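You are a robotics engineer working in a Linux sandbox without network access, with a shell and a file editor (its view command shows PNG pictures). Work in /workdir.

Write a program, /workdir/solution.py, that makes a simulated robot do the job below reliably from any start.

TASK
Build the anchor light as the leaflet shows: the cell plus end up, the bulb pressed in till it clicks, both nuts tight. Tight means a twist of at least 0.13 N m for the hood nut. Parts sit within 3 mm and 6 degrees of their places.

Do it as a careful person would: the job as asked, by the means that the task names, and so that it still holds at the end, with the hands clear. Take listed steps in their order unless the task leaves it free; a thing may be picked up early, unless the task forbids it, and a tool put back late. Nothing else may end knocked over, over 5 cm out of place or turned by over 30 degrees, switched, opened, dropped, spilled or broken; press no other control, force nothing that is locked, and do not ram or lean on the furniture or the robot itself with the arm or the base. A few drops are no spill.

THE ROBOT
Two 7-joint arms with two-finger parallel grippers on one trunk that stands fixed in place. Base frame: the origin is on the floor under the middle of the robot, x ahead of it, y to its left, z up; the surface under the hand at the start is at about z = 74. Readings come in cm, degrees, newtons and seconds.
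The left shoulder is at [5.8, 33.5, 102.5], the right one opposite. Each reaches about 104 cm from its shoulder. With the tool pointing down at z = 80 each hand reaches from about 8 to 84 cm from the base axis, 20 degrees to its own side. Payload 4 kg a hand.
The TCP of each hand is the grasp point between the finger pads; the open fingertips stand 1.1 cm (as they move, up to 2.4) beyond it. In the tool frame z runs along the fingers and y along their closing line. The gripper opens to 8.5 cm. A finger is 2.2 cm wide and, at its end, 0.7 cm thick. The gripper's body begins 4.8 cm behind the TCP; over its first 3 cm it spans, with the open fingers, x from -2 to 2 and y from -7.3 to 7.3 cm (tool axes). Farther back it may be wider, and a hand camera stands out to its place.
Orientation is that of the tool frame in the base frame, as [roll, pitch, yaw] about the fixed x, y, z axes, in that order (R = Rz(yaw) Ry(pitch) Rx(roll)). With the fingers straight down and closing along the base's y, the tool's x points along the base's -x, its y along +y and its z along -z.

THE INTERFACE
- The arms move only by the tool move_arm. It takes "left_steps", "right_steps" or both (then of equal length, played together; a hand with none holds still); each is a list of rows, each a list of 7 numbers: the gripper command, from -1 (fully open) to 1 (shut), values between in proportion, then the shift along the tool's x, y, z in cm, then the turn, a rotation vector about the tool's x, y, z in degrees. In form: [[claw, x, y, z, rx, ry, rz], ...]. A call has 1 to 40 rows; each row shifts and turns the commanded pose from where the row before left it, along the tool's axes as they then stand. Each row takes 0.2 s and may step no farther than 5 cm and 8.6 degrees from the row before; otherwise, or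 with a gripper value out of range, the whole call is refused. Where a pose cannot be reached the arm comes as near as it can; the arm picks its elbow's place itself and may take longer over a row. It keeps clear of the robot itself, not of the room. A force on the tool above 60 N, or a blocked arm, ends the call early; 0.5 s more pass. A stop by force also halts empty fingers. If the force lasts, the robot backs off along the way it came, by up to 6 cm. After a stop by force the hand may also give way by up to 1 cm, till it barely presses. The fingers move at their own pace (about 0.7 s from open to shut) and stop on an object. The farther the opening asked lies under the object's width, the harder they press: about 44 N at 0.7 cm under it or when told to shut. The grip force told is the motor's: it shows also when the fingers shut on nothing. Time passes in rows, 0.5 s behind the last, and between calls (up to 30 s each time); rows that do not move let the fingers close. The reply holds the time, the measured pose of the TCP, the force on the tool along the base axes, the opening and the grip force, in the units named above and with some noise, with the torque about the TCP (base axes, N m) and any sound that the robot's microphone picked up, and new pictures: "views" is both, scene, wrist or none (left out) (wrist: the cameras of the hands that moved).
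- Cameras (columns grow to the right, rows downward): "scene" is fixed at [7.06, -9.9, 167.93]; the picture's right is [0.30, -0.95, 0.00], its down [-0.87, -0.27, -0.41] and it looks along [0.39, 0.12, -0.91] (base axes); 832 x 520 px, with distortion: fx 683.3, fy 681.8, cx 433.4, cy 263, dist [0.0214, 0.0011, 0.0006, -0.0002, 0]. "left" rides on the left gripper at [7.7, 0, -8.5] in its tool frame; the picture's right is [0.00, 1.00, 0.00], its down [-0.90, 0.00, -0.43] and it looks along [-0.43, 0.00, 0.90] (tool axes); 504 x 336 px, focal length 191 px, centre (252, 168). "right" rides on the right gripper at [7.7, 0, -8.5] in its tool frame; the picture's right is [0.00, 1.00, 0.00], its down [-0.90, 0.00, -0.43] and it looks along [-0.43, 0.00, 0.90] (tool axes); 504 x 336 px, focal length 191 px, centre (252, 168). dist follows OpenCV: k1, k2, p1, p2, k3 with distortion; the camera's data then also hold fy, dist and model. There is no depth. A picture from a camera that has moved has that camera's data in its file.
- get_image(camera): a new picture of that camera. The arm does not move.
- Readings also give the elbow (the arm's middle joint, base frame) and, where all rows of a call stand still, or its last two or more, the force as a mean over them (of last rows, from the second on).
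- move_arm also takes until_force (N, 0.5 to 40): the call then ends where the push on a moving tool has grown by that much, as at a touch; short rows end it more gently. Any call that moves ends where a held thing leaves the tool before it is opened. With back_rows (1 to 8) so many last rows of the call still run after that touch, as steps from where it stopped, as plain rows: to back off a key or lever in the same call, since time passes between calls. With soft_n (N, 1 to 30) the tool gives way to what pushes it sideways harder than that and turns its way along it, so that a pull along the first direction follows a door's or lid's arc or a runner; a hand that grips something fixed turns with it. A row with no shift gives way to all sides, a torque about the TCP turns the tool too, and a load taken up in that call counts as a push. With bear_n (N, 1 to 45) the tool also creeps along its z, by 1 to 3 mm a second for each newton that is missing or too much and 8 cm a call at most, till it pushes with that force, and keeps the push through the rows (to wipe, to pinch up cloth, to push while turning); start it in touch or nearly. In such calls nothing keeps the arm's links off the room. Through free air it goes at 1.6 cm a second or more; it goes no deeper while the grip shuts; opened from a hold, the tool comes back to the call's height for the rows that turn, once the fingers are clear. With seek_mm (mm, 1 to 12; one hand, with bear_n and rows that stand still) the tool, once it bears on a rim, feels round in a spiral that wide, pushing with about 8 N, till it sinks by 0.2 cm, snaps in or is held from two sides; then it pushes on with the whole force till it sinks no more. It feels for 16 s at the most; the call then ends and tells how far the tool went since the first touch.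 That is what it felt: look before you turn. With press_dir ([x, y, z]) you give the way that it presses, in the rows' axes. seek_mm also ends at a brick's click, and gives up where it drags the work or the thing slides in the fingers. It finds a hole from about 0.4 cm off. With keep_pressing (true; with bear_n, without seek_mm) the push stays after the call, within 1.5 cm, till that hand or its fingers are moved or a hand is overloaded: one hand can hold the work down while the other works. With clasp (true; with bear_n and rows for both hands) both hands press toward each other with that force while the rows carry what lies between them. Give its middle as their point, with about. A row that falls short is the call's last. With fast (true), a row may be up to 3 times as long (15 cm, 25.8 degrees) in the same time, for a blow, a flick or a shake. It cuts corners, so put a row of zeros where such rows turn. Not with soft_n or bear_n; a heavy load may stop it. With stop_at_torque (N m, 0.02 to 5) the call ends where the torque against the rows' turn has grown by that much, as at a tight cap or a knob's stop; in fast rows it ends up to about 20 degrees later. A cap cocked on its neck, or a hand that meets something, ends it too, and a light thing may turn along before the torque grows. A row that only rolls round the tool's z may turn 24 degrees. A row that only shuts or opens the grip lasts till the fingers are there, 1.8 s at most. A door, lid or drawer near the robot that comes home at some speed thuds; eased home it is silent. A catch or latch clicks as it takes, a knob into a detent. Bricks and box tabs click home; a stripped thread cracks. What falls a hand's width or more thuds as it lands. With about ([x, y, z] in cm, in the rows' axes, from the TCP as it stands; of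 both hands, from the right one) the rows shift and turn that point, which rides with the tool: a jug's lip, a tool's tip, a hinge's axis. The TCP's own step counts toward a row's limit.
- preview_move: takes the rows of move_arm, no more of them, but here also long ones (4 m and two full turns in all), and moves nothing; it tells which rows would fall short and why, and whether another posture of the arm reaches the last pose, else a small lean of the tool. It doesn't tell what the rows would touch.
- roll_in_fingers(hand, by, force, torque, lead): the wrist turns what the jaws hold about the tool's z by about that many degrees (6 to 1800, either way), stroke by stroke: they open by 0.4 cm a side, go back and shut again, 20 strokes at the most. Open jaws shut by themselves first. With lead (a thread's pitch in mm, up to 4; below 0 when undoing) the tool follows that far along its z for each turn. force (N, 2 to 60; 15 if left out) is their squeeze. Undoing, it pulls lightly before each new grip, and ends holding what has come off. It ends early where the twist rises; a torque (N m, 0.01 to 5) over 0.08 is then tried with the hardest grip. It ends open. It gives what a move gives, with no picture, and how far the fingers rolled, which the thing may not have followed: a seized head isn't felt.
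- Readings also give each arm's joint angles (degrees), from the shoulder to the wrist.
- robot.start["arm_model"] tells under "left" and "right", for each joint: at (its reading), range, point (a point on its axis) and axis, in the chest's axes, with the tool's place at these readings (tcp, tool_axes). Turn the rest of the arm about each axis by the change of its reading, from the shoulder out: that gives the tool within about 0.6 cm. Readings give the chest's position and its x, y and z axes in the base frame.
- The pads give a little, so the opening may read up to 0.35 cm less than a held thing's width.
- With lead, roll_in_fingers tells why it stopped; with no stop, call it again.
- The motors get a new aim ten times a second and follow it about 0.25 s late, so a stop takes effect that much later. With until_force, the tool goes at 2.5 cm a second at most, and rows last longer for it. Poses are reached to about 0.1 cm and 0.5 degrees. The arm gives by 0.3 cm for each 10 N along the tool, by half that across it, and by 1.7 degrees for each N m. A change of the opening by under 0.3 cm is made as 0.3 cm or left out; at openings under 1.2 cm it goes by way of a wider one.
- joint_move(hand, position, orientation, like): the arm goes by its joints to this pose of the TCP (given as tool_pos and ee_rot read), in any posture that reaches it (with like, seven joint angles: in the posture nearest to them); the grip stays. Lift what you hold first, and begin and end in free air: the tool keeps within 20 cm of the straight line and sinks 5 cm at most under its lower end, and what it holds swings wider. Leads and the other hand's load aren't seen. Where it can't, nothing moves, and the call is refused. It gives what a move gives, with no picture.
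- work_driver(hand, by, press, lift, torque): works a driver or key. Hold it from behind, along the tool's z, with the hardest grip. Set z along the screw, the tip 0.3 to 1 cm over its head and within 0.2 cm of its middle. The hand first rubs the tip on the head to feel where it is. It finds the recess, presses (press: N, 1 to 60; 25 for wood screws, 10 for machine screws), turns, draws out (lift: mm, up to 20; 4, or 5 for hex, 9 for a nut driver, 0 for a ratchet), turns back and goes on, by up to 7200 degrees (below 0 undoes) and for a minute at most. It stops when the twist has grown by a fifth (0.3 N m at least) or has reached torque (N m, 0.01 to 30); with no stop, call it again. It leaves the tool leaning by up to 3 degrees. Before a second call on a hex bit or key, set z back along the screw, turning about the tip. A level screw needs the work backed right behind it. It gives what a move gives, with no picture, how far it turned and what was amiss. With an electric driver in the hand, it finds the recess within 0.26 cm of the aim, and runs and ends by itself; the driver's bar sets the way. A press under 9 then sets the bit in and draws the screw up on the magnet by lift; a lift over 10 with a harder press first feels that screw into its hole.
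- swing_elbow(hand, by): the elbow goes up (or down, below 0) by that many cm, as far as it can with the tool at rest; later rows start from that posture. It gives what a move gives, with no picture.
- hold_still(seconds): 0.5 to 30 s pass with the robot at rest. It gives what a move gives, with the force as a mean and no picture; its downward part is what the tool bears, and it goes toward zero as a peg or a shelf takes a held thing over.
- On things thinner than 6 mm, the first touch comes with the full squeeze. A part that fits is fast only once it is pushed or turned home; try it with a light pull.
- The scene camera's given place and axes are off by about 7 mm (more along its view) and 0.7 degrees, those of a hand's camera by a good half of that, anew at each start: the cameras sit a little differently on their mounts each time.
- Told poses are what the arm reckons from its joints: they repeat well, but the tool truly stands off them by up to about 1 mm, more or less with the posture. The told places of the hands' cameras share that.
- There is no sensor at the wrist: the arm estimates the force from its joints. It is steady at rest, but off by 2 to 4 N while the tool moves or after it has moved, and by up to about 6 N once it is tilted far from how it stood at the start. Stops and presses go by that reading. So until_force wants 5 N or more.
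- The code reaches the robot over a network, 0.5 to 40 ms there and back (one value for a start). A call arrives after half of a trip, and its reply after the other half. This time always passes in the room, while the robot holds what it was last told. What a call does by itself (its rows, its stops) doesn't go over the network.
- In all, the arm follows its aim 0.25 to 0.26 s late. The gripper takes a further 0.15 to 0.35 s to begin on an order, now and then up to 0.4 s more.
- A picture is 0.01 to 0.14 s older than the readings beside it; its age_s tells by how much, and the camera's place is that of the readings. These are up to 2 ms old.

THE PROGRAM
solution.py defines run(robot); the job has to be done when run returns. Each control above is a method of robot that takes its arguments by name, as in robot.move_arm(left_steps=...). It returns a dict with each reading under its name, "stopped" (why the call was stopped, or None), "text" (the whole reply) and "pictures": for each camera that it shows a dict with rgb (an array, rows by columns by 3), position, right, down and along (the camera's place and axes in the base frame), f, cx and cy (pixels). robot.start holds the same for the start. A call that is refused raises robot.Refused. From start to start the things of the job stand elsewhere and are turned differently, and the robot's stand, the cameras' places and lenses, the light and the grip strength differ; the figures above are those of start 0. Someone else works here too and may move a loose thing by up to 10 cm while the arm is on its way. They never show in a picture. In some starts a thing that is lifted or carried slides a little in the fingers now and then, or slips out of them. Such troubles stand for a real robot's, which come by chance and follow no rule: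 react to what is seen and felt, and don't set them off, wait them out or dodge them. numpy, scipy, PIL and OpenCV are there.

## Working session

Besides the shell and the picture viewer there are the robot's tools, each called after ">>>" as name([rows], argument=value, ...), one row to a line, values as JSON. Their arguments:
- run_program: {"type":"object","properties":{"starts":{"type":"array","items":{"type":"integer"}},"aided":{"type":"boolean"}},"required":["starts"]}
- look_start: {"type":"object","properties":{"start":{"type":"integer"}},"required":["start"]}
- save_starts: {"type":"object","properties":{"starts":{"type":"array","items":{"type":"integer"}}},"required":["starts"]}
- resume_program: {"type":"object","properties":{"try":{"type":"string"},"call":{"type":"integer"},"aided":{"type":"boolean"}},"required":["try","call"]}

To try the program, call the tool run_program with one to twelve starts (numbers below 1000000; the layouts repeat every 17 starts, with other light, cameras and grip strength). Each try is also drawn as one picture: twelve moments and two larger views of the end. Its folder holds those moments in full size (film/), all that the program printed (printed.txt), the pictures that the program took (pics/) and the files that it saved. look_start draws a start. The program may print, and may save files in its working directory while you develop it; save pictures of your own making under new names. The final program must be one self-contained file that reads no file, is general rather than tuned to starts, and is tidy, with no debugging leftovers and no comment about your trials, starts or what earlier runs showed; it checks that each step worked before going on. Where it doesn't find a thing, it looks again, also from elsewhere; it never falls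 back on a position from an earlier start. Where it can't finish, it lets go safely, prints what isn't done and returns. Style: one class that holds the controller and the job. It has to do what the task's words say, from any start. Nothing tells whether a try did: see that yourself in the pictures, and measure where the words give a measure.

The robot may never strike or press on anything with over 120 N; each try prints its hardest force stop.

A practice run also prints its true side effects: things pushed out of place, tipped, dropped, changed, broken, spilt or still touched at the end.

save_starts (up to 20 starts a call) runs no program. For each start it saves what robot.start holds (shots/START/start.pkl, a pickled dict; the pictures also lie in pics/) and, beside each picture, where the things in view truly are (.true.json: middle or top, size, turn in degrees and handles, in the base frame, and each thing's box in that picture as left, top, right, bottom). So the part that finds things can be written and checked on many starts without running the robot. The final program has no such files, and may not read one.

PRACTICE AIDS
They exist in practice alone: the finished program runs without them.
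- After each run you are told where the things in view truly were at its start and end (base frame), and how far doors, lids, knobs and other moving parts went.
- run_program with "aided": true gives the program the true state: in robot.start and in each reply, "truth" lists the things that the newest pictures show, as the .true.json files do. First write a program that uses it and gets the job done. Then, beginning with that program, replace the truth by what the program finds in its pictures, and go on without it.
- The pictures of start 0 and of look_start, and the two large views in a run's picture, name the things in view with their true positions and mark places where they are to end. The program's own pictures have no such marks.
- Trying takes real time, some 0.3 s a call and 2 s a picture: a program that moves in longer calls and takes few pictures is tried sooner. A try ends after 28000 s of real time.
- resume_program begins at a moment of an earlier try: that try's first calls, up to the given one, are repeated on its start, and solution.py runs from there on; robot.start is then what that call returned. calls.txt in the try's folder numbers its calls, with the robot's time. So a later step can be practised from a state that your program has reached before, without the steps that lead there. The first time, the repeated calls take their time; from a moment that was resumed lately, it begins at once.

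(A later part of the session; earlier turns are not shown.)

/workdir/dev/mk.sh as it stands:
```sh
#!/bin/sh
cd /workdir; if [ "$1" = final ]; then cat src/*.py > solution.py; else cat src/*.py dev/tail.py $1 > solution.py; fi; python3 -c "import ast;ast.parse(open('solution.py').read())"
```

```bash
cd /workdir; cat dev/lg.sh; for s in 45; do echo == $s; cat runs/024_start$s/log.txt | dev/lg.sh | cut -c1-230; done
```

```text
#!/bin/sh
sed 's/stopped in row/row/; s/(left hand)://; s/(right hand)://; s/the force on the tool changed.*\[/force [/; s/move_arm //; s/stop_at_torque/tq/; s/until_force/uf/; s/ \[\]$//; s/  */ /g' | cut -c1-${1:-190}
== 45
 joint_move {'hand': 'left'} left [ 40.02 48.02 107.97] F [0.8, -1.2, -1.2] Tz -0.03 g 8.51 t 14.5 | 
 joint_move {'hand': 'right'} right [ 39.95 -48.05 107.99] F [1.3, 1.2, 1.5] Tz 0.09 g 8.51 t 20.5 | 
 settle base v10 0.64 [41.53 10.01 82.4 ] err [ 0.03 0.01 -0. ] tilt 0/0 yaw -0.0
 search deck r48 v10 0.81 [52.2 21.07 76.91] tilt 0 err [0. 0.07 0.01] tilt 0/0 yaw -0.1 5.9s
 search hood r48 v10 0.67 [53.5 -7.42 76.69] tilt 0 err [-0. -0.02 -0.01] tilt 0/0 yaw 0.0 2.8s
 search lens r48 v10 0.72 [28.08 12.69 78.07] tilt 0 err [-0.02 -0.01 0.07] tilt 0/0 4.1s
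 search cell r48 v10 0.61 [21.66 21.06 75.65] tilt 90 err [ 0.06 -0.04 0.05] tilt 90/90 1.7s
 search bulb r48 v10 0.60 [39.1 28.17 75.86] tilt 90 err [ 0.1 -0.03 0.06] tilt 90/90 1.6s
 search nut r48 v10 0.76 [38.9 -6.44 75.94] tilt 0 err [-0. -0.04 0.04] tilt 0/0 3.8s
 search nut r48 v10 0.70 [28.08 1.4 75.95] tilt 0 err [-0.02 0. 0.05] tilt 0/0 5.0s
 search cell r13 v12 0.65 [21.74 21.05 75.65] tilt 90 err [ 0.14 -0.05 0.05] tilt 90/90 0.9s
PLAN cell right seats=False [20.13 21.01 76.76] lean 45 yaw -179 cost 3.2 open 5.5 -> [33.47 -5.56 79.57] lean 45 yaw -210 cost 0.7 open 4.5 8.8s t=96.1
 settle cell v13 0.67 [21.71 21.02 75.63] err [ 0.11 -0.08 0.03] tilt 90/90
 lower -0.08 [-0.02 0.01]
 gap 3.23 47.9 Tz -0.07 yaw -179
 gap 3.23 47.8 Tz -0.04 yaw -179
 gap 3.23 47.9 Tz 0.05 yaw -210
 fit/watch cell v14 0.62 moved [-0.09 0.01 -0.04] [ 0. -2.11 0.02] err [ 0.03 -0.03 0.05] tilt 2/1
 {'uf': 6} right [33.37 -5.52 79.63] F [1.6, 1.2, 1.7] Tz 0.1 g 3.23 t 130.0 | row 12 force
 lower 0.50 [-0.01 -0.01]
 search cell r13 v16 0.78 [32.66 -5.09 77.94] tilt 0 err [0.06 0.01 0.04] tilt 0/0 0.8s
PLAN cell left seats=True [32.67 -5.09 81.95] lean 0 yaw 120 cost 0.1 open 5.5 -> [41.53 10.01 82.48] lean 0 yaw 100 cost 9.0 open 4.5 5.2s t=158.3
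 settle cell v17 0.14 [32.07 -4.62 77.94] err [-0.93 -9.42 0.04] tilt 0/0
TROUBLE Trouble: the cell has been moved.
 search cell r13 v19 0.79 [33.03 4.79 77.97] tilt 0 err [ 0.03 -0.01 0.07] tilt 0/0 0.9s
 search cell r13 v21 0.79 [33.03 4.78 77.95] tilt 0 err [ 0.03 -0.02 0.05] tilt 0/0 0.9s
PLAN cell left seats=True [33.04 4.79 81.96] lean 0 yaw 130 cost 0.2 open 5.5 -> [41.53 10.01 82.48] lean 0 yaw 100 cost 9.0 open 4.5 2.8s t=193.8
 settle cell v22 0.74 [32.99 4.78 77.94] err [-0.01 -0.02 0.04] tilt 0/0
 lower -0.04 [-0.01 0.03]
 gap 3.23 47.7 Tz -0.01 yaw 130
 gap 3.23 47.4 Tz -0.04 yaw 130
 gap 3.23 48.0 Tz 0.03 yaw 100
 fit/watch cell v23 0.58 moved [-0.01 -0.01 0.19] [-0.02 -0.07 -0.02] err [ 0.02 -0.03 0.08] tilt 0/0
 fit/seat base v23 0.57 moved [-0.04 0. 0.01] [0.02 0.05 0.09] err [-0.01 0.01 0. ] tilt 0/0 yaw 0.1
 {'uf': 7} left [41.46 10. 82.67] F [-0.6, 0.7, 0.2] Tz 0.19 g 3.23 t 216.3 | row 24 force
 lower 0.83 [-0.02 -0.03]
 gap 3.23 48.0 Tz 0.19 yaw 100
 confirm cell v24 0.54 err [-0.02 -0.09 0.08] tilt 0/0
 confirm cell v24 0.33 err [-0.02 -0.09 0.08] tilt 0/0
 search deck r13 v26 0.77 [52.23 21.05 76.9 ] tilt 0 err [0.03 0.05 0. ] tilt 0/0 yaw 1.6 1.4s
PLAN deck left seats=True [52.22 21.04 79.97] lean 0 yaw 163 cost 0.1 open 4.6 -> [41.5 10. 85. ] lean 0 yaw 90 cost 0.1 open 3.6 3.2s t=231.6
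 settle deck v27 0.73 [52.21 21.07 76.89] err [ 0.01 0.07 -0.01] tilt 0/0 yaw 0.3
 lower -0.04 [ 0.04 -0.03]
 gap 2.49 47.8 Tz -0.01 yaw 161
 gap 2.49 47.9 Tz -0.04 yaw 161
 gap 2.49 47.8 Tz 0.05 yaw 90
 fit/watch deck v28 0.66 moved [-0.03 -0.02 0.04] [ 0.04 -0.18 0.14] err [0.05 0.01 0. ] tilt 0/0 yaw -0.3
 fit/seat base v28 0.52 moved [-0.02 0. 0. ] [0. 0.04 0.12] err [-0.02 0.01 0. ] tilt 0/0 yaw 0.2
 {'uf': 7} left [41.47 9.91 84.96] F [0.5, -1.2, 0.8] Tz 0.07 g 2.49 t 261.0 | row 38 force
 lower 0.76 [ 0. -0.04]
 gap 2.49 47.7 Tz 0.07 yaw 90
 confirm deck v29 0.69 err [-0.02 0.11 0.03] tilt 0/0 yaw 0.2
 confirm deck v29 0.49 err [-0.02 0.11 0.03] tilt 0/0 yaw 0.2
 search bulb r13 v31 0.67 [38.84 28.18 75.85] tilt 90 err [-0.06 -0.02 0.05] tilt 90/90 0.9s
PLAN bulb right seats=True [38.5 26.54 77.67] lean 35 yaw -102 cost 7.4 open 3.0 -> [39.71 10.32 86.26] lean 55 yaw -10 cost 9.2 open 3.1 9.6s t=283.4
 settle bulb v32 0.69 [38.91 28.11 75.85] err [ 0.01 -0.09 0.05] tilt 90/90
 lower -0.07 [-0.02 0.04]
 gap 1.87 17.8 Tz 0.14 yaw -102
 gap 1.87 17.3 Tz 0.2 yaw -102
 gap 1.87 17.8 Tz 0.04 yaw -10
 fit/watch bulb v33 0.37 moved [-0.05 0.02 0.08] [-0.03 0.13 0.26] err [-0.02 -0.03 0.14] tilt 1/1
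 fit/seat base v33 0.60 moved [-0.04 -0. -0.01] [ 0.03 -0.06 -0.02] err [-0.06 0.01 -0. ] tilt 0/0 yaw 0.2
 {'uf': 7} right [39.65 10.29 86.32] F [0.6, -0.5, 2.4] Tz -0.02 g 1.87 t 316.5 | row 13 force
 lower 0.91 [ 0.02 -0.01]
 gap 1.87 17.9 Tz -0.02 yaw -10
 confirm bulb v34 0.45 err [-0.05 0. -0.03] tilt 0/0
 confirm bulb v34 0.16 err [-0.05 0. -0.03] tilt 0/0
 {'uf': 6} right [41.48 10.12 89.31] F [1.3, 1.0, 1.0] Tz 0.06 g 0.0 t 329.4 | row 13 force
 lower 0.84 [0.02 0.12]
 {'bear_n': 15} right [41.48 10.16 89.28] F [0.3, 0.2, 15.0] Tz 0.03 g 0.0 t 331.2 | 
 {'bear_n': 22} right [41.51 10.18 89.3 ] F [-0.9, -0.2, 22.5] Tz 0.04 g 0.0 t 332.9 | 
 {'bear_n': 30} right [41.5 10.17 89.2 ] F [-1.0, -3.0, 29.6] Tz 0.07 g 0.0 t 334.6 | ['heard: snap']
 search lens r13 v36 0.64 [28.11 12.73 78.04] tilt 0 err [0.01 0.03 0.04] tilt 0/0 1.2s
PLAN lens left seats=True [28.11 12.72 81.35] lean 0 yaw 120 cost 1.1 open 7.7 -> [41.46 10. 88.54] lean 0 yaw 120 cost 0.1 open 6.7 2.1s t=349.3
 settle lens v37 0.72 [28.07 12.77 78.04] err [-0.03 0.07 0.04] tilt 1/0
 lower 0.00 [-0.03 -0.03]
 gap 5.61 23.3 Tz -0.05 yaw 120
 {} left [28.09 12.7 86.12] F [0.2, -0.4, -1.9] Tz -0.11 g 5.13 t 360.4 | row 5 the held thing left the tool; the commanded p
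TROUBLE Trouble: the left arm stopped: row 5 the held thing left the tool; the commanded pose is now the measured one.
 search lens r13 v39 0.65 [28.08 12.79 78.04] tilt 0 err [-0.02 -0.01 0.04] tilt 0/0 1.1s
PLAN lens left seats=True [28.08 12.78 81.36] lean 0 yaw 120 cost 1.1 open 7.7 -> [41.46 10. 88.54] lean 0 yaw 120 cost 0.1 open 6.7 1.8s t=382.2
 settle lens v40 0.72 [28.04 12.83 78.06] err [-0.06 0.03 0.06] tilt 1/0
 lower 0.10 [ 0.03 -0. ]
 gap 5.61 20.5 Tz -0.02 yaw 120
 gap 5.61 20.4 Tz -0.14 yaw 120
 gap 5.61 20.1 Tz 0.06 yaw 120
 fit/watch lens v41 0.67 moved [-0.06 -0.03 0.03] [-0.02 0.23 0.12] err [0.05 0. 0.04] tilt 0/1
 fit/seat base v41 0.50 moved [0.06 0.03 0. ] [-0.06 0.02 0.02] err [ 0. 0.04 -0. ] tilt 0/0 yaw 0.2
 {'uf': 7} left [41.55 9.98 88.71] F [0.5, -0.9, 0.8] Tz 0.07 g 5.61 t 404.7 | row 26 force
 lower 0.84 [-0.01 0.04]
 gap 5.61 20.3 Tz 0.07 yaw 120
 confirm lens v42 0.69 err [ 0.01 -0.07 0.03] tilt 0/0
 confirm lens v42 0.47 err [ 0.01 -0.07 0.03] tilt 0/0
 search hood r13 v44 0.71 [53.5 -7.39 76.72] tilt 0 err [0. 0.01 0.02] tilt 0/0 yaw -0.3 1.2s
PLAN hood left seats=True [53.5 -7.38 79.55] lean 0 yaw 153 cost 1.4 open 5.1 -> [41.54 10.03 92.46] lean 0 yaw 110 cost 0.1 open 4.1 9.3s t=428.6
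 settle hood v45 0.66 [53.5 -7.32 76.7 ] err [-0. 0.08 -0. ] tilt 0/0 yaw 0.5
 lower 0.02 [-0.06 0.03]
 gap 2.79 48.1 Tz -0.05 yaw 154
 gap 2.79 48.2 Tz -0.13 yaw 154
 gap 2.79 48.0 Tz -0.05 yaw 110
 fit/watch hood v46 0.54 moved [-0.02 0.05 0.09] [-0.25 0.18 0.41] err [ 0.04 0. -0.02] tilt 0/2 yaw -0.4
 fit/seat base v46 0.45 moved [-0.01 0.04 0. ] [-0.05 -0.01 -0.04] err [-0.01 0.08 0. ] tilt 0/0 yaw 0.2
 {'uf': 7} left [41.54 10.1 92.55] F [1.5, -1.0, 0.0] Tz -0.01 g 2.79 t 451.6 | row 13 force
 lower 0.78 [ 0.02 -0.03]
 gap 2.79 48.3 Tz -0.01 yaw 111
 confirm hood v47 0.68 err [-0.09 0.08 0.03] tilt 0/0 yaw 0.2
 confirm hood v47 0.51 err [-0.09 0.08 0.03] tilt 0/0 yaw 0.2
 search nut r13 v49 0.78 [38.9 -6.4 75.96] tilt 0 err [-0. 0. 0.06] tilt 0/0 1.2s
PLAN nut left seats=True [38.9 -6.4 78.21] lean 0 yaw 120 cost 0.2 open 4.2 -> [41.51 14.18 92.57] lean 0 yaw 135 cost 2.0 open 3.2 1.6s t=475.6
 settle nut v50 0.61 [38.94 -6.35 75.95] err [0.04 0.05 0.05] tilt 0/0
 lower -0.01 [0.03 0.01]
 gap 1.96 28.7 Tz 0.04 yaw 120
 gap 1.96 28.4 Tz -0.12 yaw 120
 {} left [40.23 3.97 99.15] F [2.4, -1.8, -1.3] Tz 0.04 g 0.79 t 490.1 | row 8 the held thing left the tool; the commanded p ['heard: thud']
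TROUBLE Trouble: the left arm stopped: row 8 the held thing left the tool; the commanded pose is now the measured one.
 search nut r13 v52 0.66 [33.73 6.94 75.93] tilt 90 err [0.03 0.04 0.03] tilt 90/90 1.5s
 search nut r13 v54 0.69 [33.73 6.85 75.96] tilt 90 err [ 0.03 -0.05 0.06] tilt 90/90 1.0s
PLAN nut right seats=False [32.25 7.66 77.58] lean 45 yaw -29 cost 2.2 open 4.2 -> [40.16 24.16 77.6 ] lean 45 yaw -150 cost 2.7 open 3.2 13.9s t=543.4
 settle nut v55 0.36 [33.56 6.99 75.95] err [-0.14 0.09 0.05] tilt 90/90
 lower 0.03 [0.02 0. ]
 gap 1.96 28.7 Tz 0.03 yaw -34
 gap 1.96 28.8 Tz -0.09 yaw -34
 gap 1.91 27.1 Tz -0.03 yaw -150
 fit/watch nut v56 0.66 moved [-0.08 0. 0.31] [-0. 0.81 0.07] err [-0.04 -0.1 0.84] tilt 1/1
 {'uf': 6} right [39.97 24.13 77.83] F [0.5, -1.6, 1.9] Tz 0.06 g 1.91 t 574.9 | row 10 force
 lower 1.25 [-0.03 0.04]
 search nut r13 v58 0.73 [41.55 25.14 75.93] tilt 0 err [-0.05 0.04 0.03] tilt 0/0 1.2s
PLAN nut left seats=True [41.55 25.14 78.17] lean 0 yaw 140 cost 0.6 open 4.2 -> [41.51 14.18 92.57] lean 0 yaw 135 cost 2.0 open 3.2 1.5s t=594.4
 settle nut v59 0.59 [41.54 25.16 75.91] err [-0.06 0.06 0.01] tilt 0/0
 lower -0.02 [-0.04 0.07]
 gap 2.09 37.9 Tz -0.08 yaw 140
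 gap 2.09 38.2 Tz 0.0 yaw 140
 gap 2.05 35.3 Tz 0.03 yaw 135
 fit/watch nut v60 0.36 moved [-0.01 -0. 0.01] [0. 1.03 0. ] err [-0.03 0.07 0.01] tilt 1/1
 fit/seat base v60 0.53 moved [ 0.06 -0.03 -0.01] [-0.05 0.09 -0.11] err [ 0.05 0.05 -0.01] tilt 0/0 yaw 0.0
 {'uf': 7} left [41.49 14.13 92.51] F [0.2, -0.6, -0.8] Tz 0.07 g 1.91 t 616.2 | row 9 force
 lower 0.77 [-0.08 -0.04]
 gap 1.91 28.0 Tz 0.07 yaw 135
 {'tq': 0.37} left [41.54 14.15 92.53] F [0.9, -1.7, -1.2] Tz -0.03 g 1.96 t 630.5 | 
 gap 1.96 28.5 Tz -0.03 yaw 135
 {'tq': 0.37} left [41.62 14.1 92.39] F [0.3, -3.0, 0.8] Tz -0.01 g 1.91 t 644.4 | 
 gap 1.91 28.3 Tz -0.01 yaw 135
 {'tq': 0.37} left [41.56 14.19 92.35] F [-0.6, -3.3, -2.5] Tz -0.1 g 1.91 t 657.9 | 
 gap 1.91 28.5 Tz -0.1 yaw 135
 {'tq': 0.37} left [41.63 14.16 92.27] F [-0.4, -4.4, -1.8] Tz -0.1 g 1.91 t 671.8 | 
 gap 1.91 28.1 Tz -0.1 yaw 135
 {'tq': 0.37} left [41.63 14.19 92.13] F [-0.3, -3.6, -0.2] Tz 0.05 g 1.91 t 686.1 | 
 gap 1.91 28.7 Tz 0.05 yaw 135
 {'tq': 0.37} left [41.63 14.2 92.11] F [0.8, -3.3, -1.3] Tz -0.05 g 1.91 t 700.4 | 
 gap 1.91 28.5 Tz -0.05 yaw 135
 confirm nut v61 0.52 err [-0.01 -0.04 0.06] tilt 0/0
 confirm nut v61 0.31 err [-0.01 -0.04 0.06] tilt 0/0
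 search nut r13 v63 0.71 [28.1 1.46 75.95] tilt 0 err [ 0. -0.04 0.05] tilt 0/0 0.8s
PLAN nut left seats=True [28.1 1.45 78.2 ] lean 0 yaw 110 cost 0.5 open 4.2 -> [41.6 5.96 92.57] lean 0 yaw 135 cost 2.1 open 3.2 1.6s t=723.4
 settle nut v64 0.59 [28.15 1.47 75.94] err [ 0.05 -0.03 0.04] tilt 0/0
 lower 0.08 [-0.09 -0.06]
 gap 1.96 28.4 Tz 0.03 yaw 110
 gap 1.96 28.4 Tz 0.0 yaw 110
 gap 1.96 28.2 Tz 0.05 yaw 135
 fit/watch nut v65 0.36 moved [-0.01 0.01 -0.12] [-0.02 0.85 0.02] err [ 0.08 -0.04 0.2 ] tilt 1/1
 fit/seat base v65 0.47 moved [-0.03 0.15 -0. ] [ 0. -0.14 0.12] err [-0.08 0.09 -0.02] tilt 0/0 yaw 0.2
 {'uf': 7} left [41.58 6.07 93.3 ] F [0.5, -0.7, 1.1] Tz 0.04 g 1.96 t 743.0 | row 5 force
 lower 1.58 [-0.03 0.01]
 {'uf': 9} left [41.59 6.05 93.3 ] F [0.1, -0.4, 1.0] Tz 0.01 g 1.96 t 744.2 | row 3 force
 lower 1.58 [-0.02 -0.01]
 {'bear_n': 12, 'seek_mm': 3} left [41.65 5.88 92.62] F [0.8, -1.0, 0.0] Tz 0.03 g 1.96 t 748.3 | row 6 it sank and bears again, or is held from two 
 {'uf': 7} left [41.65 5.88 92.62] F [0.9, -1.0, -0.4] Tz 0.0 g 1.96 t 749.4 | row 3 force
 lower 1.40 [0. 0.]
 gap 1.96 28.0 Tz 0.01 yaw 135
 fit/watch nut v66 0.34 moved [ 0.03 -0.01 -0.03] [0. 1.08 0.02] err [ 0.13 -0.1 0.16] tilt 1/0
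 gap 1.96 28.0 Tz 0.01 yaw 135
 {'tq': 0.37} left [41.51 6.02 92.55] F [-0.3, -3.8, -1.6] Tz -0.1 g 1.96 t 764.1 | 
 gap 1.96 28.1 Tz -0.1 yaw 135
 {'tq': 0.37} left [41.49 6.02 92.41] F [-0.3, -2.4, 0.6] Tz -0.11 g 1.91 t 778.8 | 
 gap 1.91 28.1 Tz -0.11 yaw 135
 {'tq': 0.37} left [41.51 6.04 92.34] F [-1.7, -4.4, -1.4] Tz 0.01 g 1.91 t 792.4 | 
 gap 1.91 28.5 Tz 0.01 yaw 135
 {'tq': 0.37} left [41.54 6.09 92.32] F [-2.1, -3.3, -0.1] Tz -0.09 g 1.91 t 806.0 | 
 gap 1.91 28.7 Tz -0.09 yaw 135
 {'tq': 0.37} left [41.56 6.07 92.13] F [-2.1, -4.6, -1.0] Tz 0.02 g 1.91 t 819.8 | 
 gap 1.91 28.4 Tz 0.02 yaw 135
 {'tq': 0.37} left [41.54 6.1 92.16] F [0.2, -5.3, -1.9] Tz -0.13 g 1.91 t 833.9 | 
 gap 1.91 28.2 Tz -0.13 yaw 135
 confirm nut v67 0.56 err [-0.05 0.2 0.07] tilt 0/0
 confirm nut v67 0.22 err [-0.05 0.2 0.07] tilt 0/0
 {'tq': 0.37} left [41.5 6.07 92.12] F [-1.6, -3.9, -2.0] Tz -0.02 g 1.91 t 856.4 | 
 gap 1.91 28.5 Tz -0.02 yaw 135
 {'tq': 0.37} left [41.54 6.04 91.93] F [1.5, -2.0, -0.9] Tz -0.07 g 1.91 t 870.0 | 
 gap 1.91 28.6 Tz -0.07 yaw 135
 {'tq': 0.37} left [41.46 6.08 91.99] F [0.4, -0.9, -1.3] Tz 0.04 g 1.96 t 875.5 | row 15 the torque grew by the amount asked; the com
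 gap 2.05 47.8 Tz -0.15 yaw 135
 {'tq': 0.27} left [41.48 6.05 91.89] F [1.6, -1.0, -0.6] Tz -0.29 g 1.91 t 880.2 | row 3 the torque grew by the amount asked; the comm
 gap 1.91 47.9 Tz -0.09 yaw 123
 {'tq': 0.27} left [41.49 6.05 91.92] F [0.1, -1.3, -0.3] Tz -0.09 g 1.91 t 884.3 | row 2 the torque grew by the amount asked; the comm
 gap 1.91 48.3 Tz -0.03 yaw 120
 {'tq': 0.27} left [41.5 6.08 91.96] F [0.0, -2.6, -0.6] Tz -0.11 g 1.91 t 888.4 | row 2 the torque grew by the amount asked; the comm
 TWIST 19 888.4
 state hood [41.6, 10.0, 89.6] y-91 t1 ; nut [41.6, 14.2, 89.8] y69 t0 ; nut [41.5, 6.0, 89.7] y-40 t0 ; base [41.5, 10.1, 82.4] y-91 t0
 {'tq': 0.37} left [41.54 14.34 91.98] F [-1.7, -0.5, -1.1] Tz 0.05 g 1.96 t 909.6 | 
 gap 1.96 28.6 Tz 0.05 yaw 135
 {'tq': 0.37} left [41.54 14.3 92.07] F [0.4, -0.6, -0.3] Tz 0.12 g 2.09 t 923.3 | 
 gap 2.09 37.4 Tz 0.12 yaw 135
 {'tq': 0.37} left [41.56 14.29 91.83] F [0.0, -1.8, -2.0] Tz 0.03 g 1.96 t 939.2 | 
 gap 1.96 28.1 Tz 0.03 yaw 135
 gap 1.96 47.6 Tz 0.05 yaw 135
 {'tq': 0.27} left [41.54 14.27 91.91] F [1.1, -1.4, -1.9] Tz -0.02 g 1.96 t 943.2 | row 2 the torque grew by the amount asked; the comm
 gap 1.96 47.6 Tz -0.04 yaw 132
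 {'tq': 0.27} left [41.53 14.28 91.91] F [2.8, -1.3, -1.8] Tz -0.04 g 1.96 t 947.2 | row 2 the torque grew by the amount asked; the comm
 TWIST 3 947.2
 state hood [41.6, 10.1, 89.6] y-91 t0 ; nut [41.6, 14.2, 89.7] y-114 t0 ; nut [41.5, 6.0, 89.7] y-40 t0 ; base [41.5, 10.2, 82.4] y-90 t0
 gap 2.09 48.3 Tz 0.05 yaw 135
 {'tq': 0.27} left [41.47 6.11 91.89] F [0.1, -1.5, -1.1] Tz 0.0 g 1.96 t 958.6 | row 5 the torque grew by the amount asked; the comm
 gap 1.96 48.1 Tz -0.05 yaw 116
 {'tq': 0.27} left [41.54 6.04 91.86] F [0.3, -1.9, -1.1] Tz 0.06 g 1.96 t 962.8 | row 2 the torque grew by the amount asked; the comm
 gap 1.96 47.3 Tz 0.0 yaw 115
 {'tq': 0.27} left [41.49 6.13 91.88] F [-0.8, -0.3, 0.0] Tz 0.03 g 1.96 t 967.0 | row 2 the torque grew by the amount asked; the comm
 TWIST 21 967.0
 state hood [41.6, 10.1, 89.6] y-91 t0 ; nut [41.6, 14.3, 89.7] y-114 t0 ; nut [41.5, 6.1, 89.7] y-40 t0 ; base [41.5, 10.2, 82.4] y-90 t0
SAY The anchor light is built.
END 977.0 [343]
```

View /workdir/runs/024_start45/film.png

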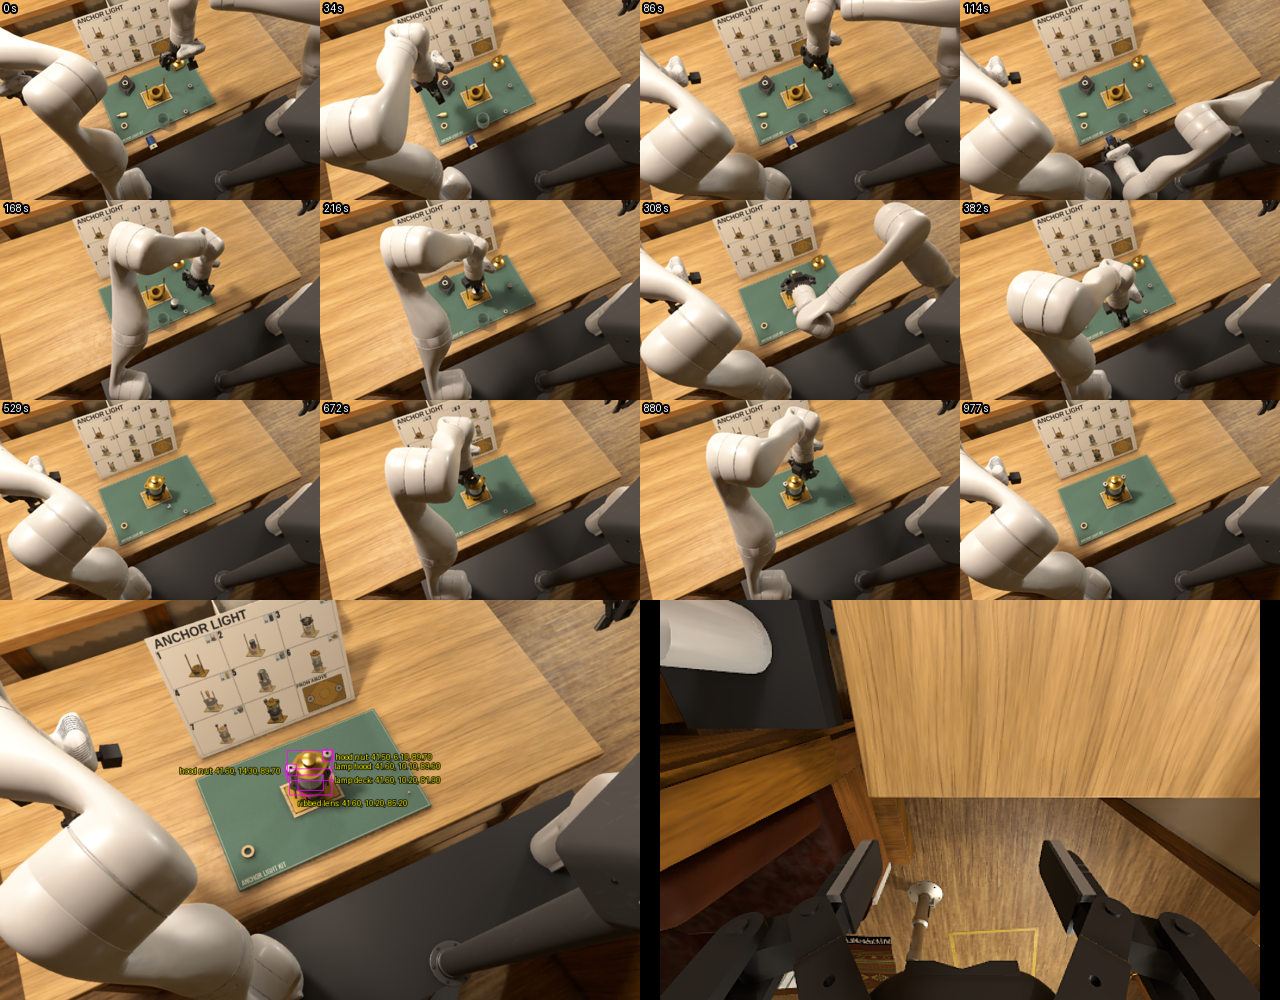

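```bash
cd /workdir; grep -l crack runs/*/log.txt; for s in 44 47 49 50; do echo == $s; cat runs/024_start$s/log.txt | dev/lg.sh | grep -E "PLAN|TROUBLE|TWIST|heard|unreach|seek|state" | cut -c1-200; done
```

```text
== 44
PLAN cell right seats=True [41.14 4.98 81.89] lean 0 yaw -100 cost 0.3 open 5.5 -> [46.54 -4.99 82.53] lean 0 yaw -100 cost 9.1 open 4.5 2.7s t=92.4
PLAN deck right seats=True [33.03 10.11 79.93] lean 0 yaw -84 cost 0.2 open 4.6 -> [46.54 -4.92 85.05] lean 0 yaw -100 cost 0.2 open 3.6 6.4s t=146.2
PLAN bulb left seats=True [44.01 17.02 77.51] lean 45 yaw 252 cost 3.9 open 4.1 -> [44.92 -4.95 86.61] lean 45 yaw 180 cost 6.7 open 3.1 4.7s t=189.7
 {'bear_n': 30} left [46.62 -5.15 89.17] F [-4.8, 2.7, 30.0] Tz -0.07 g 0.0 t 238.8 | ['heard: snap']
PLAN lens right seats=True [ 55.15 -15.4 81.31] lean 0 yaw -140 cost 0.3 open 7.7 -> [46.52 -4.92 88.6 ] lean 0 yaw -120 cost 0.3 open 6.7 2.1s t=254.2
PLAN hood right seats=True [ 41.73 -37.79 78.62] lean 0 yaw -107 cost 0.7 open 5.1 -> [46.63 -4.98 92.52] lean 0 yaw -170 cost 0.6 open 4.1 4.4s t=292.2
PLAN nut left seats=True [60.99 0.9 78.16] lean 0 yaw 90 cost 1.9 open 4.2 -> [46.6 -0.89 92.64] lean 0 yaw 135 cost 2.8 open 3.2 6.5s t=347.1
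PLAN nut right seats=True [ 57.77 -28.85 78.15] lean 0 yaw -180 cost 0.4 open 4.2 -> [46.63 -9.1 92.62] lean 0 yaw -45 cost 3.0 open 3.2 1.4s t=471.8
 TWIST 7 631.8
 state hood [46.6, -5.0, 89.6] y89 t1 ; nut [46.5, -9.0, 89.7] y151 t0 ; nut [46.6, -0.8, 89.8] y68 t0 ; base [46.5, -4.9, 82.4] y-91 t0
 TWIST 2 683.9
 state hood [46.6, -4.9, 89.6] y89 t0 ; nut [46.5, -9.0, 89.7] y151 t0 ; nut [46.6, -0.8, 89.7] y-114 t0 ; base [46.5, -4.9, 82.4] y-90 t0
 TWIST 8 704.6
 state hood [46.6, -4.9, 89.6] y90 t0 ; nut [46.5, -9.0, 89.7] y151 t0 ; nut [46.6, -0.8, 89.7] y-114 t0 ; base [46.5, -4.9, 82.4] y-90 t0
== 47
PLAN cell left seats=True [59.52 20.73 81.93] lean 0 yaw 140 cost 0.5 open 5.5 -> [46.52 5.08 82.52] lean 0 yaw 100 cost 9.1 open 4.5 2.3s t=86.9
PLAN deck left seats=True [47.12 20.25 79.95] lean 0 yaw 61 cost 0.5 open 4.6 -> [46.52 4.99 85.04] lean 0 yaw 70 cost 0.6 open 3.6 3.3s t=130.0
PLAN bulb right seats=True [37.63 34.16 76.77] lean 35 yaw -146 cost 2.6 open 4.1 -> [44.68 5.34 86.3 ] lean 55 yaw -10 cost 7.5 open 3.1 8.0s t=183.1
 {'bear_n': 30} right [46.58 5.12 89.2 ] F [-6.2, -4.8, 30.5] Tz 0.11 g 0.0 t 233.8 | ['heard: snap']
PLAN lens right seats=True [ 37.2 -18.72 81.32] lean 1 yaw -130 cost 0.5 open 7.7 -> [46.42 5.01 88.54] lean 0 yaw -120 cost 0.9 open 6.7 2.0s t=246.6
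PLAN hood right seats=True [ 49.99 -11.29 79.56] lean 0 yaw -161 cost 0.1 open 5.1 -> [46.5 5.09 92.46] lean 0 yaw -99 cost 1.3 open 4.1 5.8s t=286.1
PLAN nut left seats=True [59.5 5.17 78.17] lean 0 yaw 140 cost 1.2 open 4.2 -> [46.42 9.17 92.58] lean 0 yaw 135 cost 2.2 open 3.2 2.4s t=329.0
PLAN nut left seats=True [61.36 -2.19 78.17] lean 0 yaw 40 cost 3.5 open 4.2 -> [46.58 0.98 92.57] lean 0 yaw 135 cost 2.6 open 3.2 2.1s t=454.4
 TWIST 38 622.6
 state hood [46.5, 5.0, 89.6] y90 t1 ; nut [46.4, 0.9, 89.7] y167 t0 ; nut [46.5, 9.1, 89.8] y112 t0 ; base [46.5, 5.0, 82.4] y-91 t0
 TWIST 12 669.5
 state hood [46.5, 5.0, 89.6] y89 t0 ; nut [46.4, 1.0, 89.7] y167 t0 ; nut [46.5, 9.2, 89.7] y-80 t0 ; base [46.5, 5.1, 82.4] y-91 t0
 TWIST 2 684.3
 state hood [46.5, 5.0, 89.6] y89 t0 ; nut [46.4, 1.0, 89.7] y167 t0 ; nut [46.5, 9.2, 89.7] y-80 t0 ; base [46.5, 5.1, 82.4] y-91 t0
== 49
PLAN cell left seats=True [ 27.63 -12.73 81.98] lean 0 yaw 110 cost 0.2 open 5.5 -> [ 41.51 -10.02 82.51] lean 0 yaw 100 cost 9.6 open 4.5 6.3s t=110.4
PLAN deck right seats=True [29.87 7.68 80.02] lean 0 yaw -99 cost 0.1 open 4.6 -> [ 41.48 -10. 85.03] lean 0 yaw -100 cost 0.1 open 3.6 7.1s t=164.3
PLAN bulb right seats=True [30.07 20.44 76.91] lean 20 yaw -134 cost 0.6 open 4.1 -> [39.7 -9.35 85.79] lean 70 yaw -20 cost 9.7 open 3.1 7.0s t=218.7
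 {'bear_n': 22} right [41.67 -9.84 89.21] F [-2.5, -1.0, 22.2] Tz -0.03 g 0.0 t 264.6 | ['heard: snap']
PLAN lens right seats=True [ 35.42 -42.9 80.45] lean 0 yaw -150 cost 1.1 open 7.7 -> [41.57 -9.94 88.56] lean 0 yaw -120 cost 0.1 open 6.7 2.5s t=277.5
PLAN hood right seats=True [ 52.87 -17.72 79.61] lean 0 yaw -164 cost 0.1 open 5.1 -> [41.59 -9.99 92.49] lean 0 yaw -100 cost 0.1 open 4.1 5.0s t=316.9
PLAN nut right seats=True [ 35.63 -28.12 78.18] lean 0 yaw -180 cost 1.5 open 4.2 -> [41.58 -5.92 92.61] lean 0 yaw -45 cost 2.8 open 3.2 2.2s t=354.6
PLAN nut right seats=True [ 55.59 -26.15 78.18] lean 0 yaw -100 cost 0.3 open 4.2 -> [ 41.6 -14.16 92.6 ] lean 0 yaw -45 cost 2.8 open 3.2 2.0s t=479.5
 TWIST 5 635.2
 state hood [41.6, -10.0, 89.6] y-90 t1 ; nut [41.5, -14.0, 89.7] y-70 t0 ; nut [41.5, -5.8, 89.8] y31 t0 ; base [41.5, -9.9, 82.4] y-90 t0
 TWIST 20 684.6
 state hood [41.5, -9.9, 89.6] y-90 t0 ; nut [41.5, -14.0, 89.7] y-70 t0 ; nut [41.5, -5.8, 89.7] y-133 t0 ; base [41.5, -9.9, 82.4] y-90 t0
 TWIST 5 700.1
 state hood [41.6, -9.9, 89.6] y-90 t0 ; nut [41.5, -14.0, 89.7] y-70 t0 ; nut [41.5, -5.8, 89.7] y-133 t0 ; base [41.5, -9.9, 82.4] y-90 t0
== 50
PLAN cell left seats=True [43.17 18.61 81.9 ] lean 0 yaw 130 cost 0.2 open 5.5 -> [56.52 5.03 82.51] lean 0 yaw 100 cost 9.8 open 4.5 2.4s t=83.5
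PLAN deck left seats=True [55.17 22.46 79.94] lean 0 yaw 155 cost 0.1 open 4.6 -> [56.57 4.97 85.02] lean 0 yaw 100 cost 1.1 open 3.6 2.7s t=127.0
TROUBLE Trouble: the left arm stopped: row 5 the held thing left the tool; the commanded pose is now the measured one.
PLAN deck left seats=True [55.18 22.52 79.93] lean 0 yaw 152 cost 0.1 open 4.6 -> [56.57 4.97 85.02] lean 0 yaw 100 cost 1.1 open 3.6 2.8s t=150.0
PLAN bulb left seats=False [42.34 32. 76.57] lean 0 yaw 130 cost 1.4 open 6.9 -> [60.52 -9.19 77.48] lean 0 yaw 120 cost 2.8 open 5.9 34.1s t=194.9
PLAN bulb right seats=True [ 59.98 -10.63 77.79] lean 20 yaw -151 cost 1.0 open 4.1 -> [54.79 5.69 85.78] lean 70 yaw -20 cost 8.9 open 3.1 5.5s t=260.5
 {'bear_n': 22} right [56.51 5.1 89.16] F [-3.9, -2.0, 21.5] Tz 0.18 g 0.0 t 308.3 | ['heard: snap']
PLAN lens right seats=True [ 47. -26.61 80.4 ] lean 0 yaw -140 cost 0.1 open 7.7 -> [56.39 5.04 88.47] lean 0 yaw -120 cost 2.4 open 6.7 2.1s t=321.8
PLAN hood left seats=True [46.35 3.84 79.47] lean 0 yaw 50 cost 0.6 open 5.1 -> [56.5 5.08 92.39] lean 0 yaw 140 cost 1.6 open 4.1 7.3s t=379.4
PLAN nut left seats=True [46.46 -5.71 78.17] lean 0 yaw 130 cost 0.5 open 4.2 -> [56.6 9.19 92.51] lean 0 yaw 135 cost 3.2 open 3.2 4.9s t=425.4
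TROUBLE Trouble: the nut has been moved.
PLAN nut left seats=True [46.07 4.03 78.16] lean 0 yaw 140 cost 0.2 open 4.2 -> [56.6 9.19 92.51] lean 0 yaw 135 cost 3.2 open 3.2 5.3s t=474.9
PLAN nut left seats=True [69.36 11.82 78.14] lean 0 yaw 140 cost 2.4 open 4.2 -> [56.62 1.01 92.52] lean 0 yaw 135 cost 4.0 open 3.2 1.2s t=595.7
 TWIST 31 769.3
 state hood [56.6, 5.1, 89.6] y90 t1 ; nut [56.6, 9.2, 89.8] y69 t0 ; nut [56.5, 1.0, 89.7] y-51 t0 ; base [56.6, 5.1, 82.4] y-91 t0
 TWIST 7 814.1
 state hood [56.7, 5.1, 89.6] y89 t0 ; nut [56.6, 9.2, 89.7] y-75 t0 ; nut [56.5, 1.0, 89.7] y-51 t0 ; base [56.6, 5.1, 82.4] y-91 t0
 TWIST 31 839.0
 state hood [56.7, 5.1, 89.6] y90 t0 ; nut [56.6, 9.2, 89.7] y-75 t0 ; nut [56.6, 1.0, 89.7] y-51 t0 ; base [56.6, 5.1, 82.4] y-90 t0
```

```bash
cd /workdir; cat runs/024_start50/log.txt | dev/lg.sh | grep -B8 -A25 "held thing" | cut -c1-200 | head -90;  cat runs/024_start49/log.txt | dev/lg.sh | grep -A22 "PLAN bulb" | cut -c1-200
```

```text
 gap 3.28 40.7 Tz 0.1 yaw 100
 confirm cell v15 0.56 err [ 0.15 -0.02 0.1 ] tilt 0/0
 confirm cell v15 0.30 err [ 0.15 -0.02 0.1 ] tilt 0/0
 search deck r13 v17 0.78 [55.17 22.47 76.88] tilt 0 err [ 0.07 0.07 -0.02] tilt 0/0 yaw -0.4 1.4s
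PLAN deck left seats=True [55.17 22.46 79.94] lean 0 yaw 155 cost 0.1 open 4.6 -> [56.57 4.97 85.02] lean 0 yaw 100 cost 1.1 open 3.6 2.7s t=127.0
 settle deck v18 0.75 [55.15 22.46 76.86] err [ 0.05 0.06 -0.04] tilt 0/0 yaw -0.3
 lower 0.05 [-0.03 -0.02]
 gap 2.45 40.7 Tz 0.15 yaw 155
 {} left [55.13 22.45 84.68] F [-2.2, 0.6, -0.7] Tz -0.02 g 0.97 t 139.6 | row 5 the held thing left the tool; the commanded p
TROUBLE Trouble: the left arm stopped: row 5 the held thing left the tool; the commanded pose is now the measured one.
 search deck r13 v20 0.77 [55.17 22.53 76.87] tilt 0 err [ 0.07 0.03 -0.03] tilt 0/0 yaw -0.1 1.5s
PLAN deck left seats=True [55.18 22.52 79.93] lean 0 yaw 152 cost 0.1 open 4.6 -> [56.57 4.97 85.02] lean 0 yaw 100 cost 1.1 open 3.6 2.8s t=150.0
 settle deck v21 0.77 [55.18 22.52 76.86] err [ 0.08 0.02 -0.04] tilt 0/0 yaw -0.1
 lower 0.02 [-0.08 -0.06]
 gap 2.45 41.3 Tz 0.0 yaw 152
 gap 2.45 41.0 Tz -0.07 yaw 152
 gap 2.45 40.6 Tz 0.04 yaw 100
 fit/watch deck v22 0.65 moved [-0.05 -0.02 0.01] [ 0. -0.27 0.26] err [ 0.02 -0. -0.03] tilt 0/0 yaw -0.3
 fit/seat base v22 0.46 moved [0.04 0.05 0. ] [-0. 0.03 -0.07] err [0.1 0.02 0.02] tilt 0/0 yaw -0.0
 {'uf': 7} left [56.58 4.96 84.97] F [-1.8, 0.8, -0.1] Tz 0.05 g 2.45 t 179.3 | row 39 force
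 lower 0.72 [-0.02 -0.07]
 gap 2.45 41.6 Tz 0.05 yaw 100
 confirm deck v23 0.71 err [0.1 0.12 0.05] tilt 0/0 yaw -0.0
 confirm deck v23 0.49 err [0.1 0.12 0.05] tilt 0/0 yaw -0.0
 search bulb r13 v25 0.66 [42.92 31.31 74.94] tilt 90 err [0.02 0.01 0.04] tilt 90/90 0.8s
PLAN bulb left seats=False [42.34 32. 76.57] lean 0 yaw 130 cost 1.4 open 6.9 -> [60.52 -9.19 77.48] lean 0 yaw 120 cost 2.8 open 5.9 34.1s t=194.9
 settle bulb v26 0.65 [42.91 31.32 74.93] err [0.01 0.02 0.03] tilt 90/90
 lower -0.02 [-0. -0.02]
 gap 4.68 18.5 Tz 0.23 yaw 130
 gap 4.68 19.0 Tz -0.07 yaw 130
 gap 4.68 18.9 Tz 0.18 yaw 120
 fit/watch bulb v27 0.65 moved [ 0.03 0.01 -0. ] [0.01 0.06 0.36] err [0.01 0.01 0.02] tilt 90/89
 lower 0.38 [ 0.12 -0.02]
 search bulb r13 v29 0.67 [ 61.01 -10.07 75.85] tilt 90 err [-0.09 -0.07 0.05] tilt 90/90 0.8s
PLAN bulb right seats=True [ 59.98 -10.63 77.79] lean 20 yaw -151 cost 1.0 open 4.1 -> [54.79 5.69 85.78] lean 70 yaw -20 cost 8.9 open 3.1 5.5s t=260.5
PLAN bulb right seats=True [30.07 20.44 76.91] lean 20 yaw -134 cost 0.6 open 4.1 -> [39.7 -9.35 85.79] lean 70 yaw -20 cost 9.7 open 3.1 7.0s t=218.7
 settle bulb v23 0.63 [30.85 21.24 74.96] err [-0.05 -0.16 -0.04] tilt 90/90
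 lower 0.06 [-0.06 0.02]
 gap 1.92 17.8 Tz 0.2 yaw -134
 gap 1.92 17.1 Tz 0.01 yaw -134
 gap 1.92 17.6 Tz 0.03 yaw -20
 fit/watch bulb v24 0.36 moved [ 0.03 0.02 -0.05] [-0.02 -0.46 0.61] err [-0.03 0.05 0.12] tilt 1/1
 fit/seat base v24 0.56 moved [ 0.05 0.07 -0.01] [-0.07 -0.03 -0.26] err [0.06 0.06 0.02] tilt 0/0 yaw -0.2
 {'uf': 7} right [39.78 -9.21 85.95] F [0.4, 2.6, 2.2] Tz -0.13 g 1.92 t 249.1 | row 13 force
 lower 0.93 [0.03 0.06]
 gap 1.92 17.3 Tz -0.13 yaw -20
 confirm bulb v25 0.45 err [-0.04 -0.04 -0. ] tilt 0/0
 confirm bulb v25 0.14 err [-0.04 -0.04 -0. ] tilt 0/0
 {'uf': 6} right [41.61 -9.9 89.33] F [0.8, 1.0, 0.8] Tz -0.05 g 0.0 t 261.1 | row 14 force
 lower 0.83 [0.04 0.04]
 {'bear_n': 15} right [41.71 -9.8 89.27] F [-0.3, 1.7, 15.0] Tz -0.07 g 0.0 t 262.8 | 
 {'bear_n': 22} right [41.67 -9.84 89.21] F [-2.5, -1.0, 22.2] Tz -0.03 g 0.0 t 264.6 | ['heard: snap']
 search lens r13 v27 0.74 [ 35.41 -42.9 77.14] tilt 0 err [-0.09 -0. 0.04] tilt 0/0 1.3s
PLAN lens right seats=True [ 35.42 -42.9 80.45] lean 0 yaw -150 cost 1.1 open 7.7 -> [41.57 -9.94 88.56] lean 0 yaw -120 cost 0.1 open 6.7 2.5s t=277.5
 settle lens v28 0.76 [ 35.4 -42.91 77.16] err [-0.1 -0.01 0.06] tilt 1/0
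 lower -0.05 [ 0.03 -0.04]
 gap 5.56 22.7 Tz 0.05 yaw -150
 gap 5.56 22.3 Tz -0.05 yaw -150
```

```bash
cd /workdir; dev/mk.sh final; wc -l solution.py; grep -nE "truth|pickle|open\(|log\(" solution.py; cp solution.py /tmp/final_v1.py; cp -r src /tmp/src_v1
```

```text
1342 solution.py
413:    detail, kernel = np.log(rgb.mean(2) + 20), np.float32([[-0.5, 0.5], [-0.5, 0.5]])
423:    red, green, blue = (np.log(layer + 8) for layer in (red, green, blue))
```

>>> run_program(starts=[102,103,104,105,106,107])

```text
start 102: the program ran to its end; ended at 756 s after 347 calls; force stops 0; side effects: none; picture: runs/025_start102/film.png
truly, at the start (base frame, cm): blue cell middle [34.6, 10.0, 77.9], turned 121.0 degrees; lamp deck middle [57.6, 7.5, 76.9], turned -1.0 degrees; ribbed lens middle [55.2, -22.7, 78.0], turned 166.0 degrees; lamp hood middle [57.1, -4.0, 76.7], turned 96.0 degrees; yellow bulb middle [36.9, 21.8, 74.9], turned 138.0 degrees; hood nut middle [35.2, -19.8, 75.9], turned -117.0 degrees; hood nut middle [60.2, -15.8, 75.9], turned 149.0 degrees; anchor light base middle [46.5, -5.0, 82.4], turned -90.0 degrees; anchor light kit board middle [46.5, -5.0, 74.8], turned -90.0 degrees; anchor light leaflet middle [76.0, -5.0, 87.3], turned -90.0 degrees
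truly, at the end (base frame, cm): lamp deck middle [46.4, -5.1, 81.9], turned -91.0 degrees; ribbed lens middle [46.5, -5.1, 85.2], turned -175.0 degrees; lamp hood middle [46.5, -5.0, 89.6], turned 89.0 degrees; hood nut middle [46.5, -0.9, 89.7], turned -44.0 degrees; hood nut middle [46.4, -9.1, 89.7], turned 135.0 degrees
Trouble: the nut has been moved.
The anchor light is built.

start 103: the program ran to its end; ended at 733 s after 339 calls; force stops 0; side effects: none; picture: runs/025_start103/film.png
truly, at the start (base frame, cm): blue cell middle [37.3, -1.0, 77.9], turned -167.0 degrees; lamp deck middle [48.0, 13.0, 76.9], turned -158.0 degrees; ribbed lens middle [38.2, -17.6, 78.0], turned -53.0 degrees; lamp hood middle [43.3, -29.2, 75.8], turned -21.0 degrees; yellow bulb middle [47.9, 21.1, 75.8], turned -46.0 degrees; hood nut middle [65.5, -4.8, 75.9], turned 56.0 degrees; hood nut middle [61.6, 6.2, 75.9], turned 60.0 degrees; anchor light base middle [51.5, 0.0, 82.4], turned -90.0 degrees; anchor light kit board middle [51.5, 0.0, 74.8], turned -90.0 degrees
truly, at the end (base frame, cm): lamp deck middle [51.5, 0.0, 81.9], turned 90.0 degrees; ribbed lens middle [51.5, 0.0, 85.2], turned -44.0 degrees; lamp hood middle [51.5, 0.0, 89.6], turned -90.0 degrees; hood nut middle [51.4, -4.0, 89.7], turned 0.0 degrees; hood nut middle [51.5, 4.2, 89.7], turned 73.0 degrees
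The anchor light is built.

start 104: the program ran to its end; ended at 850 s after 394 calls; force stops 0; side effects: none; picture: runs/025_start104/film.png
truly, at the start (base frame, cm): blue cell middle [27.1, 0.5, 75.6], turned 90.0 degrees; lamp deck middle [32.6, -18.4, 76.9], turned -95.0 degrees; ribbed lens middle [57.0, -40.7, 77.1], turned 157.0 degrees; lamp hood middle [41.4, -41.7, 75.8], turned 50.0 degrees; yellow bulb middle [48.1, 12.8, 75.8], turned -173.0 degrees; hood nut middle [51.3, -21.8, 75.9], turned 178.0 degrees; hood nut middle [47.0, -18.9, 75.9], turned -151.0 degrees; anchor light base middle [46.5, -10.0, 82.4], turned -90.0 degrees; anchor light kit board middle [46.5, -10.0, 74.8], turned -90.0 degrees; anchor light leaflet middle [74.5, -8.8, 87.3], turned -88.0 degrees
truly, at the end (base frame, cm): lamp deck middle [46.6, -9.9, 81.9], turned -91.0 degrees; ribbed lens middle [46.5, -10.0, 85.2], turned -173.0 degrees; lamp hood middle [46.5, -9.9, 89.6], turned 89.0 degrees; yellow bulb middle [46.6, -9.9, 84.5], turned 172.0 degrees; hood nut middle [46.5, -14.0, 89.7], turned -38.0 degrees; hood nut middle [46.6, -5.8, 89.7], turned -140.0 degrees
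The anchor light is built.

start 105: the program ran to its end; ended at 754 s after 345 calls; force stops 0; side effects: none; picture: runs/025_start105/film.png
truly, at the start (base frame, cm): blue cell middle [30.9, 14.1, 77.9], turned 142.0 degrees; lamp deck middle [44.1, 17.8, 76.9], turned 50.0 degrees; ribbed lens middle [37.7, -19.3, 78.0], turned -168.0 degrees; lamp hood middle [30.2, 2.2, 76.7], turned -156.0 degrees; yellow bulb middle [28.0, 21.7, 75.8], turned 119.0 degrees; hood nut middle [56.0, -17.6, 75.9], turned 55.0 degrees; hood nut middle [31.4, -30.6, 75.0], turned -84.0 degrees; anchor light base middle [41.5, 0.0, 82.4], turned -90.0 degrees; anchor light leaflet middle [69.4, -5.2, 87.3], turned -89.0 degrees; anchor light kit board middle [41.5, 0.0, 74.8], turned -90.0 degrees
truly, at the end (base frame, cm): lamp deck middle [41.6, 0.0, 81.9], turned 90.0 degrees; ribbed lens middle [41.6, 0.1, 85.2], turned -158.0 degrees; lamp hood middle [41.6, 0.1, 89.6], turned -90.0 degrees; yellow bulb middle [41.6, 0.0, 84.5], turned 49.0 degrees; hood nut middle [41.5, -4.0, 89.7], turned -3.0 degrees; hood nut middle [41.5, 4.2, 89.7], turned -69.0 degrees
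The anchor light is built.

start 106: the program ran to its end; ended at 735 s after 337 calls; force stops 0; side effects: none; picture: runs/025_start106/film.png
truly, at the start (base frame, cm): blue cell middle [32.0, -7.0, 77.9], turned -24.0 degrees; lamp deck middle [48.4, 14.8, 76.9], turned -17.0 degrees; ribbed lens middle [57.7, 4.2, 78.0], turned -10.0 degrees; lamp hood middle [34.4, 7.6, 76.7], turned 106.0 degrees; yellow bulb middle [59.4, 21.1, 75.8], turned -78.0 degrees; hood nut middle [52.0, -15.5, 75.9], turned -31.0 degrees; hood nut middle [47.4, -19.1, 75.9], turned -77.0 degrees; anchor light base middle [46.5, 0.0, 82.4], turned -90.0 degrees; anchor light kit board middle [46.5, 0.0, 74.8], turned -90.0 degrees; anchor light leaflet middle [74.2, 10.6, 87.3], turned -93.0 degrees
truly, at the end (base frame, cm): lamp deck middle [46.5, -0.1, 81.9], turned -90.0 degrees; ribbed lens middle [46.5, -0.1, 85.2], turned -20.0 degrees; lamp hood middle [46.4, 0.0, 89.6], turned 90.0 degrees; yellow bulb middle [46.5, -0.1, 84.5], turned -161.0 degrees; hood nut middle [46.5, 4.1, 89.7], turned -58.0 degrees; hood nut middle [46.5, -4.1, 89.7], turned 59.0 degrees
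The anchor light is built.

start 107: the program ran to its end; ended at 911 s after 413 calls; force stops 0; side effects: none; picture: runs/025_start107/film.png
truly, at the start (base frame, cm): blue cell middle [33.8, 15.3, 77.9], turned -174.0 degrees; lamp deck middle [30.2, 25.6, 76.6], turned 98.0 degrees; ribbed lens middle [37.0, -5.4, 78.0], turned 71.0 degrees; lamp hood middle [50.3, -8.6, 76.7], turned 103.0 degrees; yellow bulb middle [44.5, 32.5, 74.9], turned -61.0 degrees; hood nut middle [54.7, 11.8, 75.9], turned 15.0 degrees; hood nut middle [52.9, 2.9, 75.9], turned 119.0 degrees; anchor light base middle [46.5, 5.0, 82.4], turned -90.0 degrees; anchor light kit board middle [46.5, 5.0, 74.8], turned -90.0 degrees; anchor light leaflet middle [74.2, 11.2, 87.3], turned -86.0 degrees
truly, at the end (base frame, cm): lamp deck middle [46.5, 5.0, 81.9], turned 89.0 degrees; ribbed lens middle [46.5, 4.9, 85.2], turned 71.0 degrees; lamp hood middle [46.5, 5.0, 89.6], turned 89.0 degrees; hood nut middle [46.5, 9.1, 89.7], turned -23.0 degrees; hood nut middle [46.5, 0.9, 89.7], turned 48.0 degrees
Trouble: the bulb has been moved.
The anchor light is built.
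```

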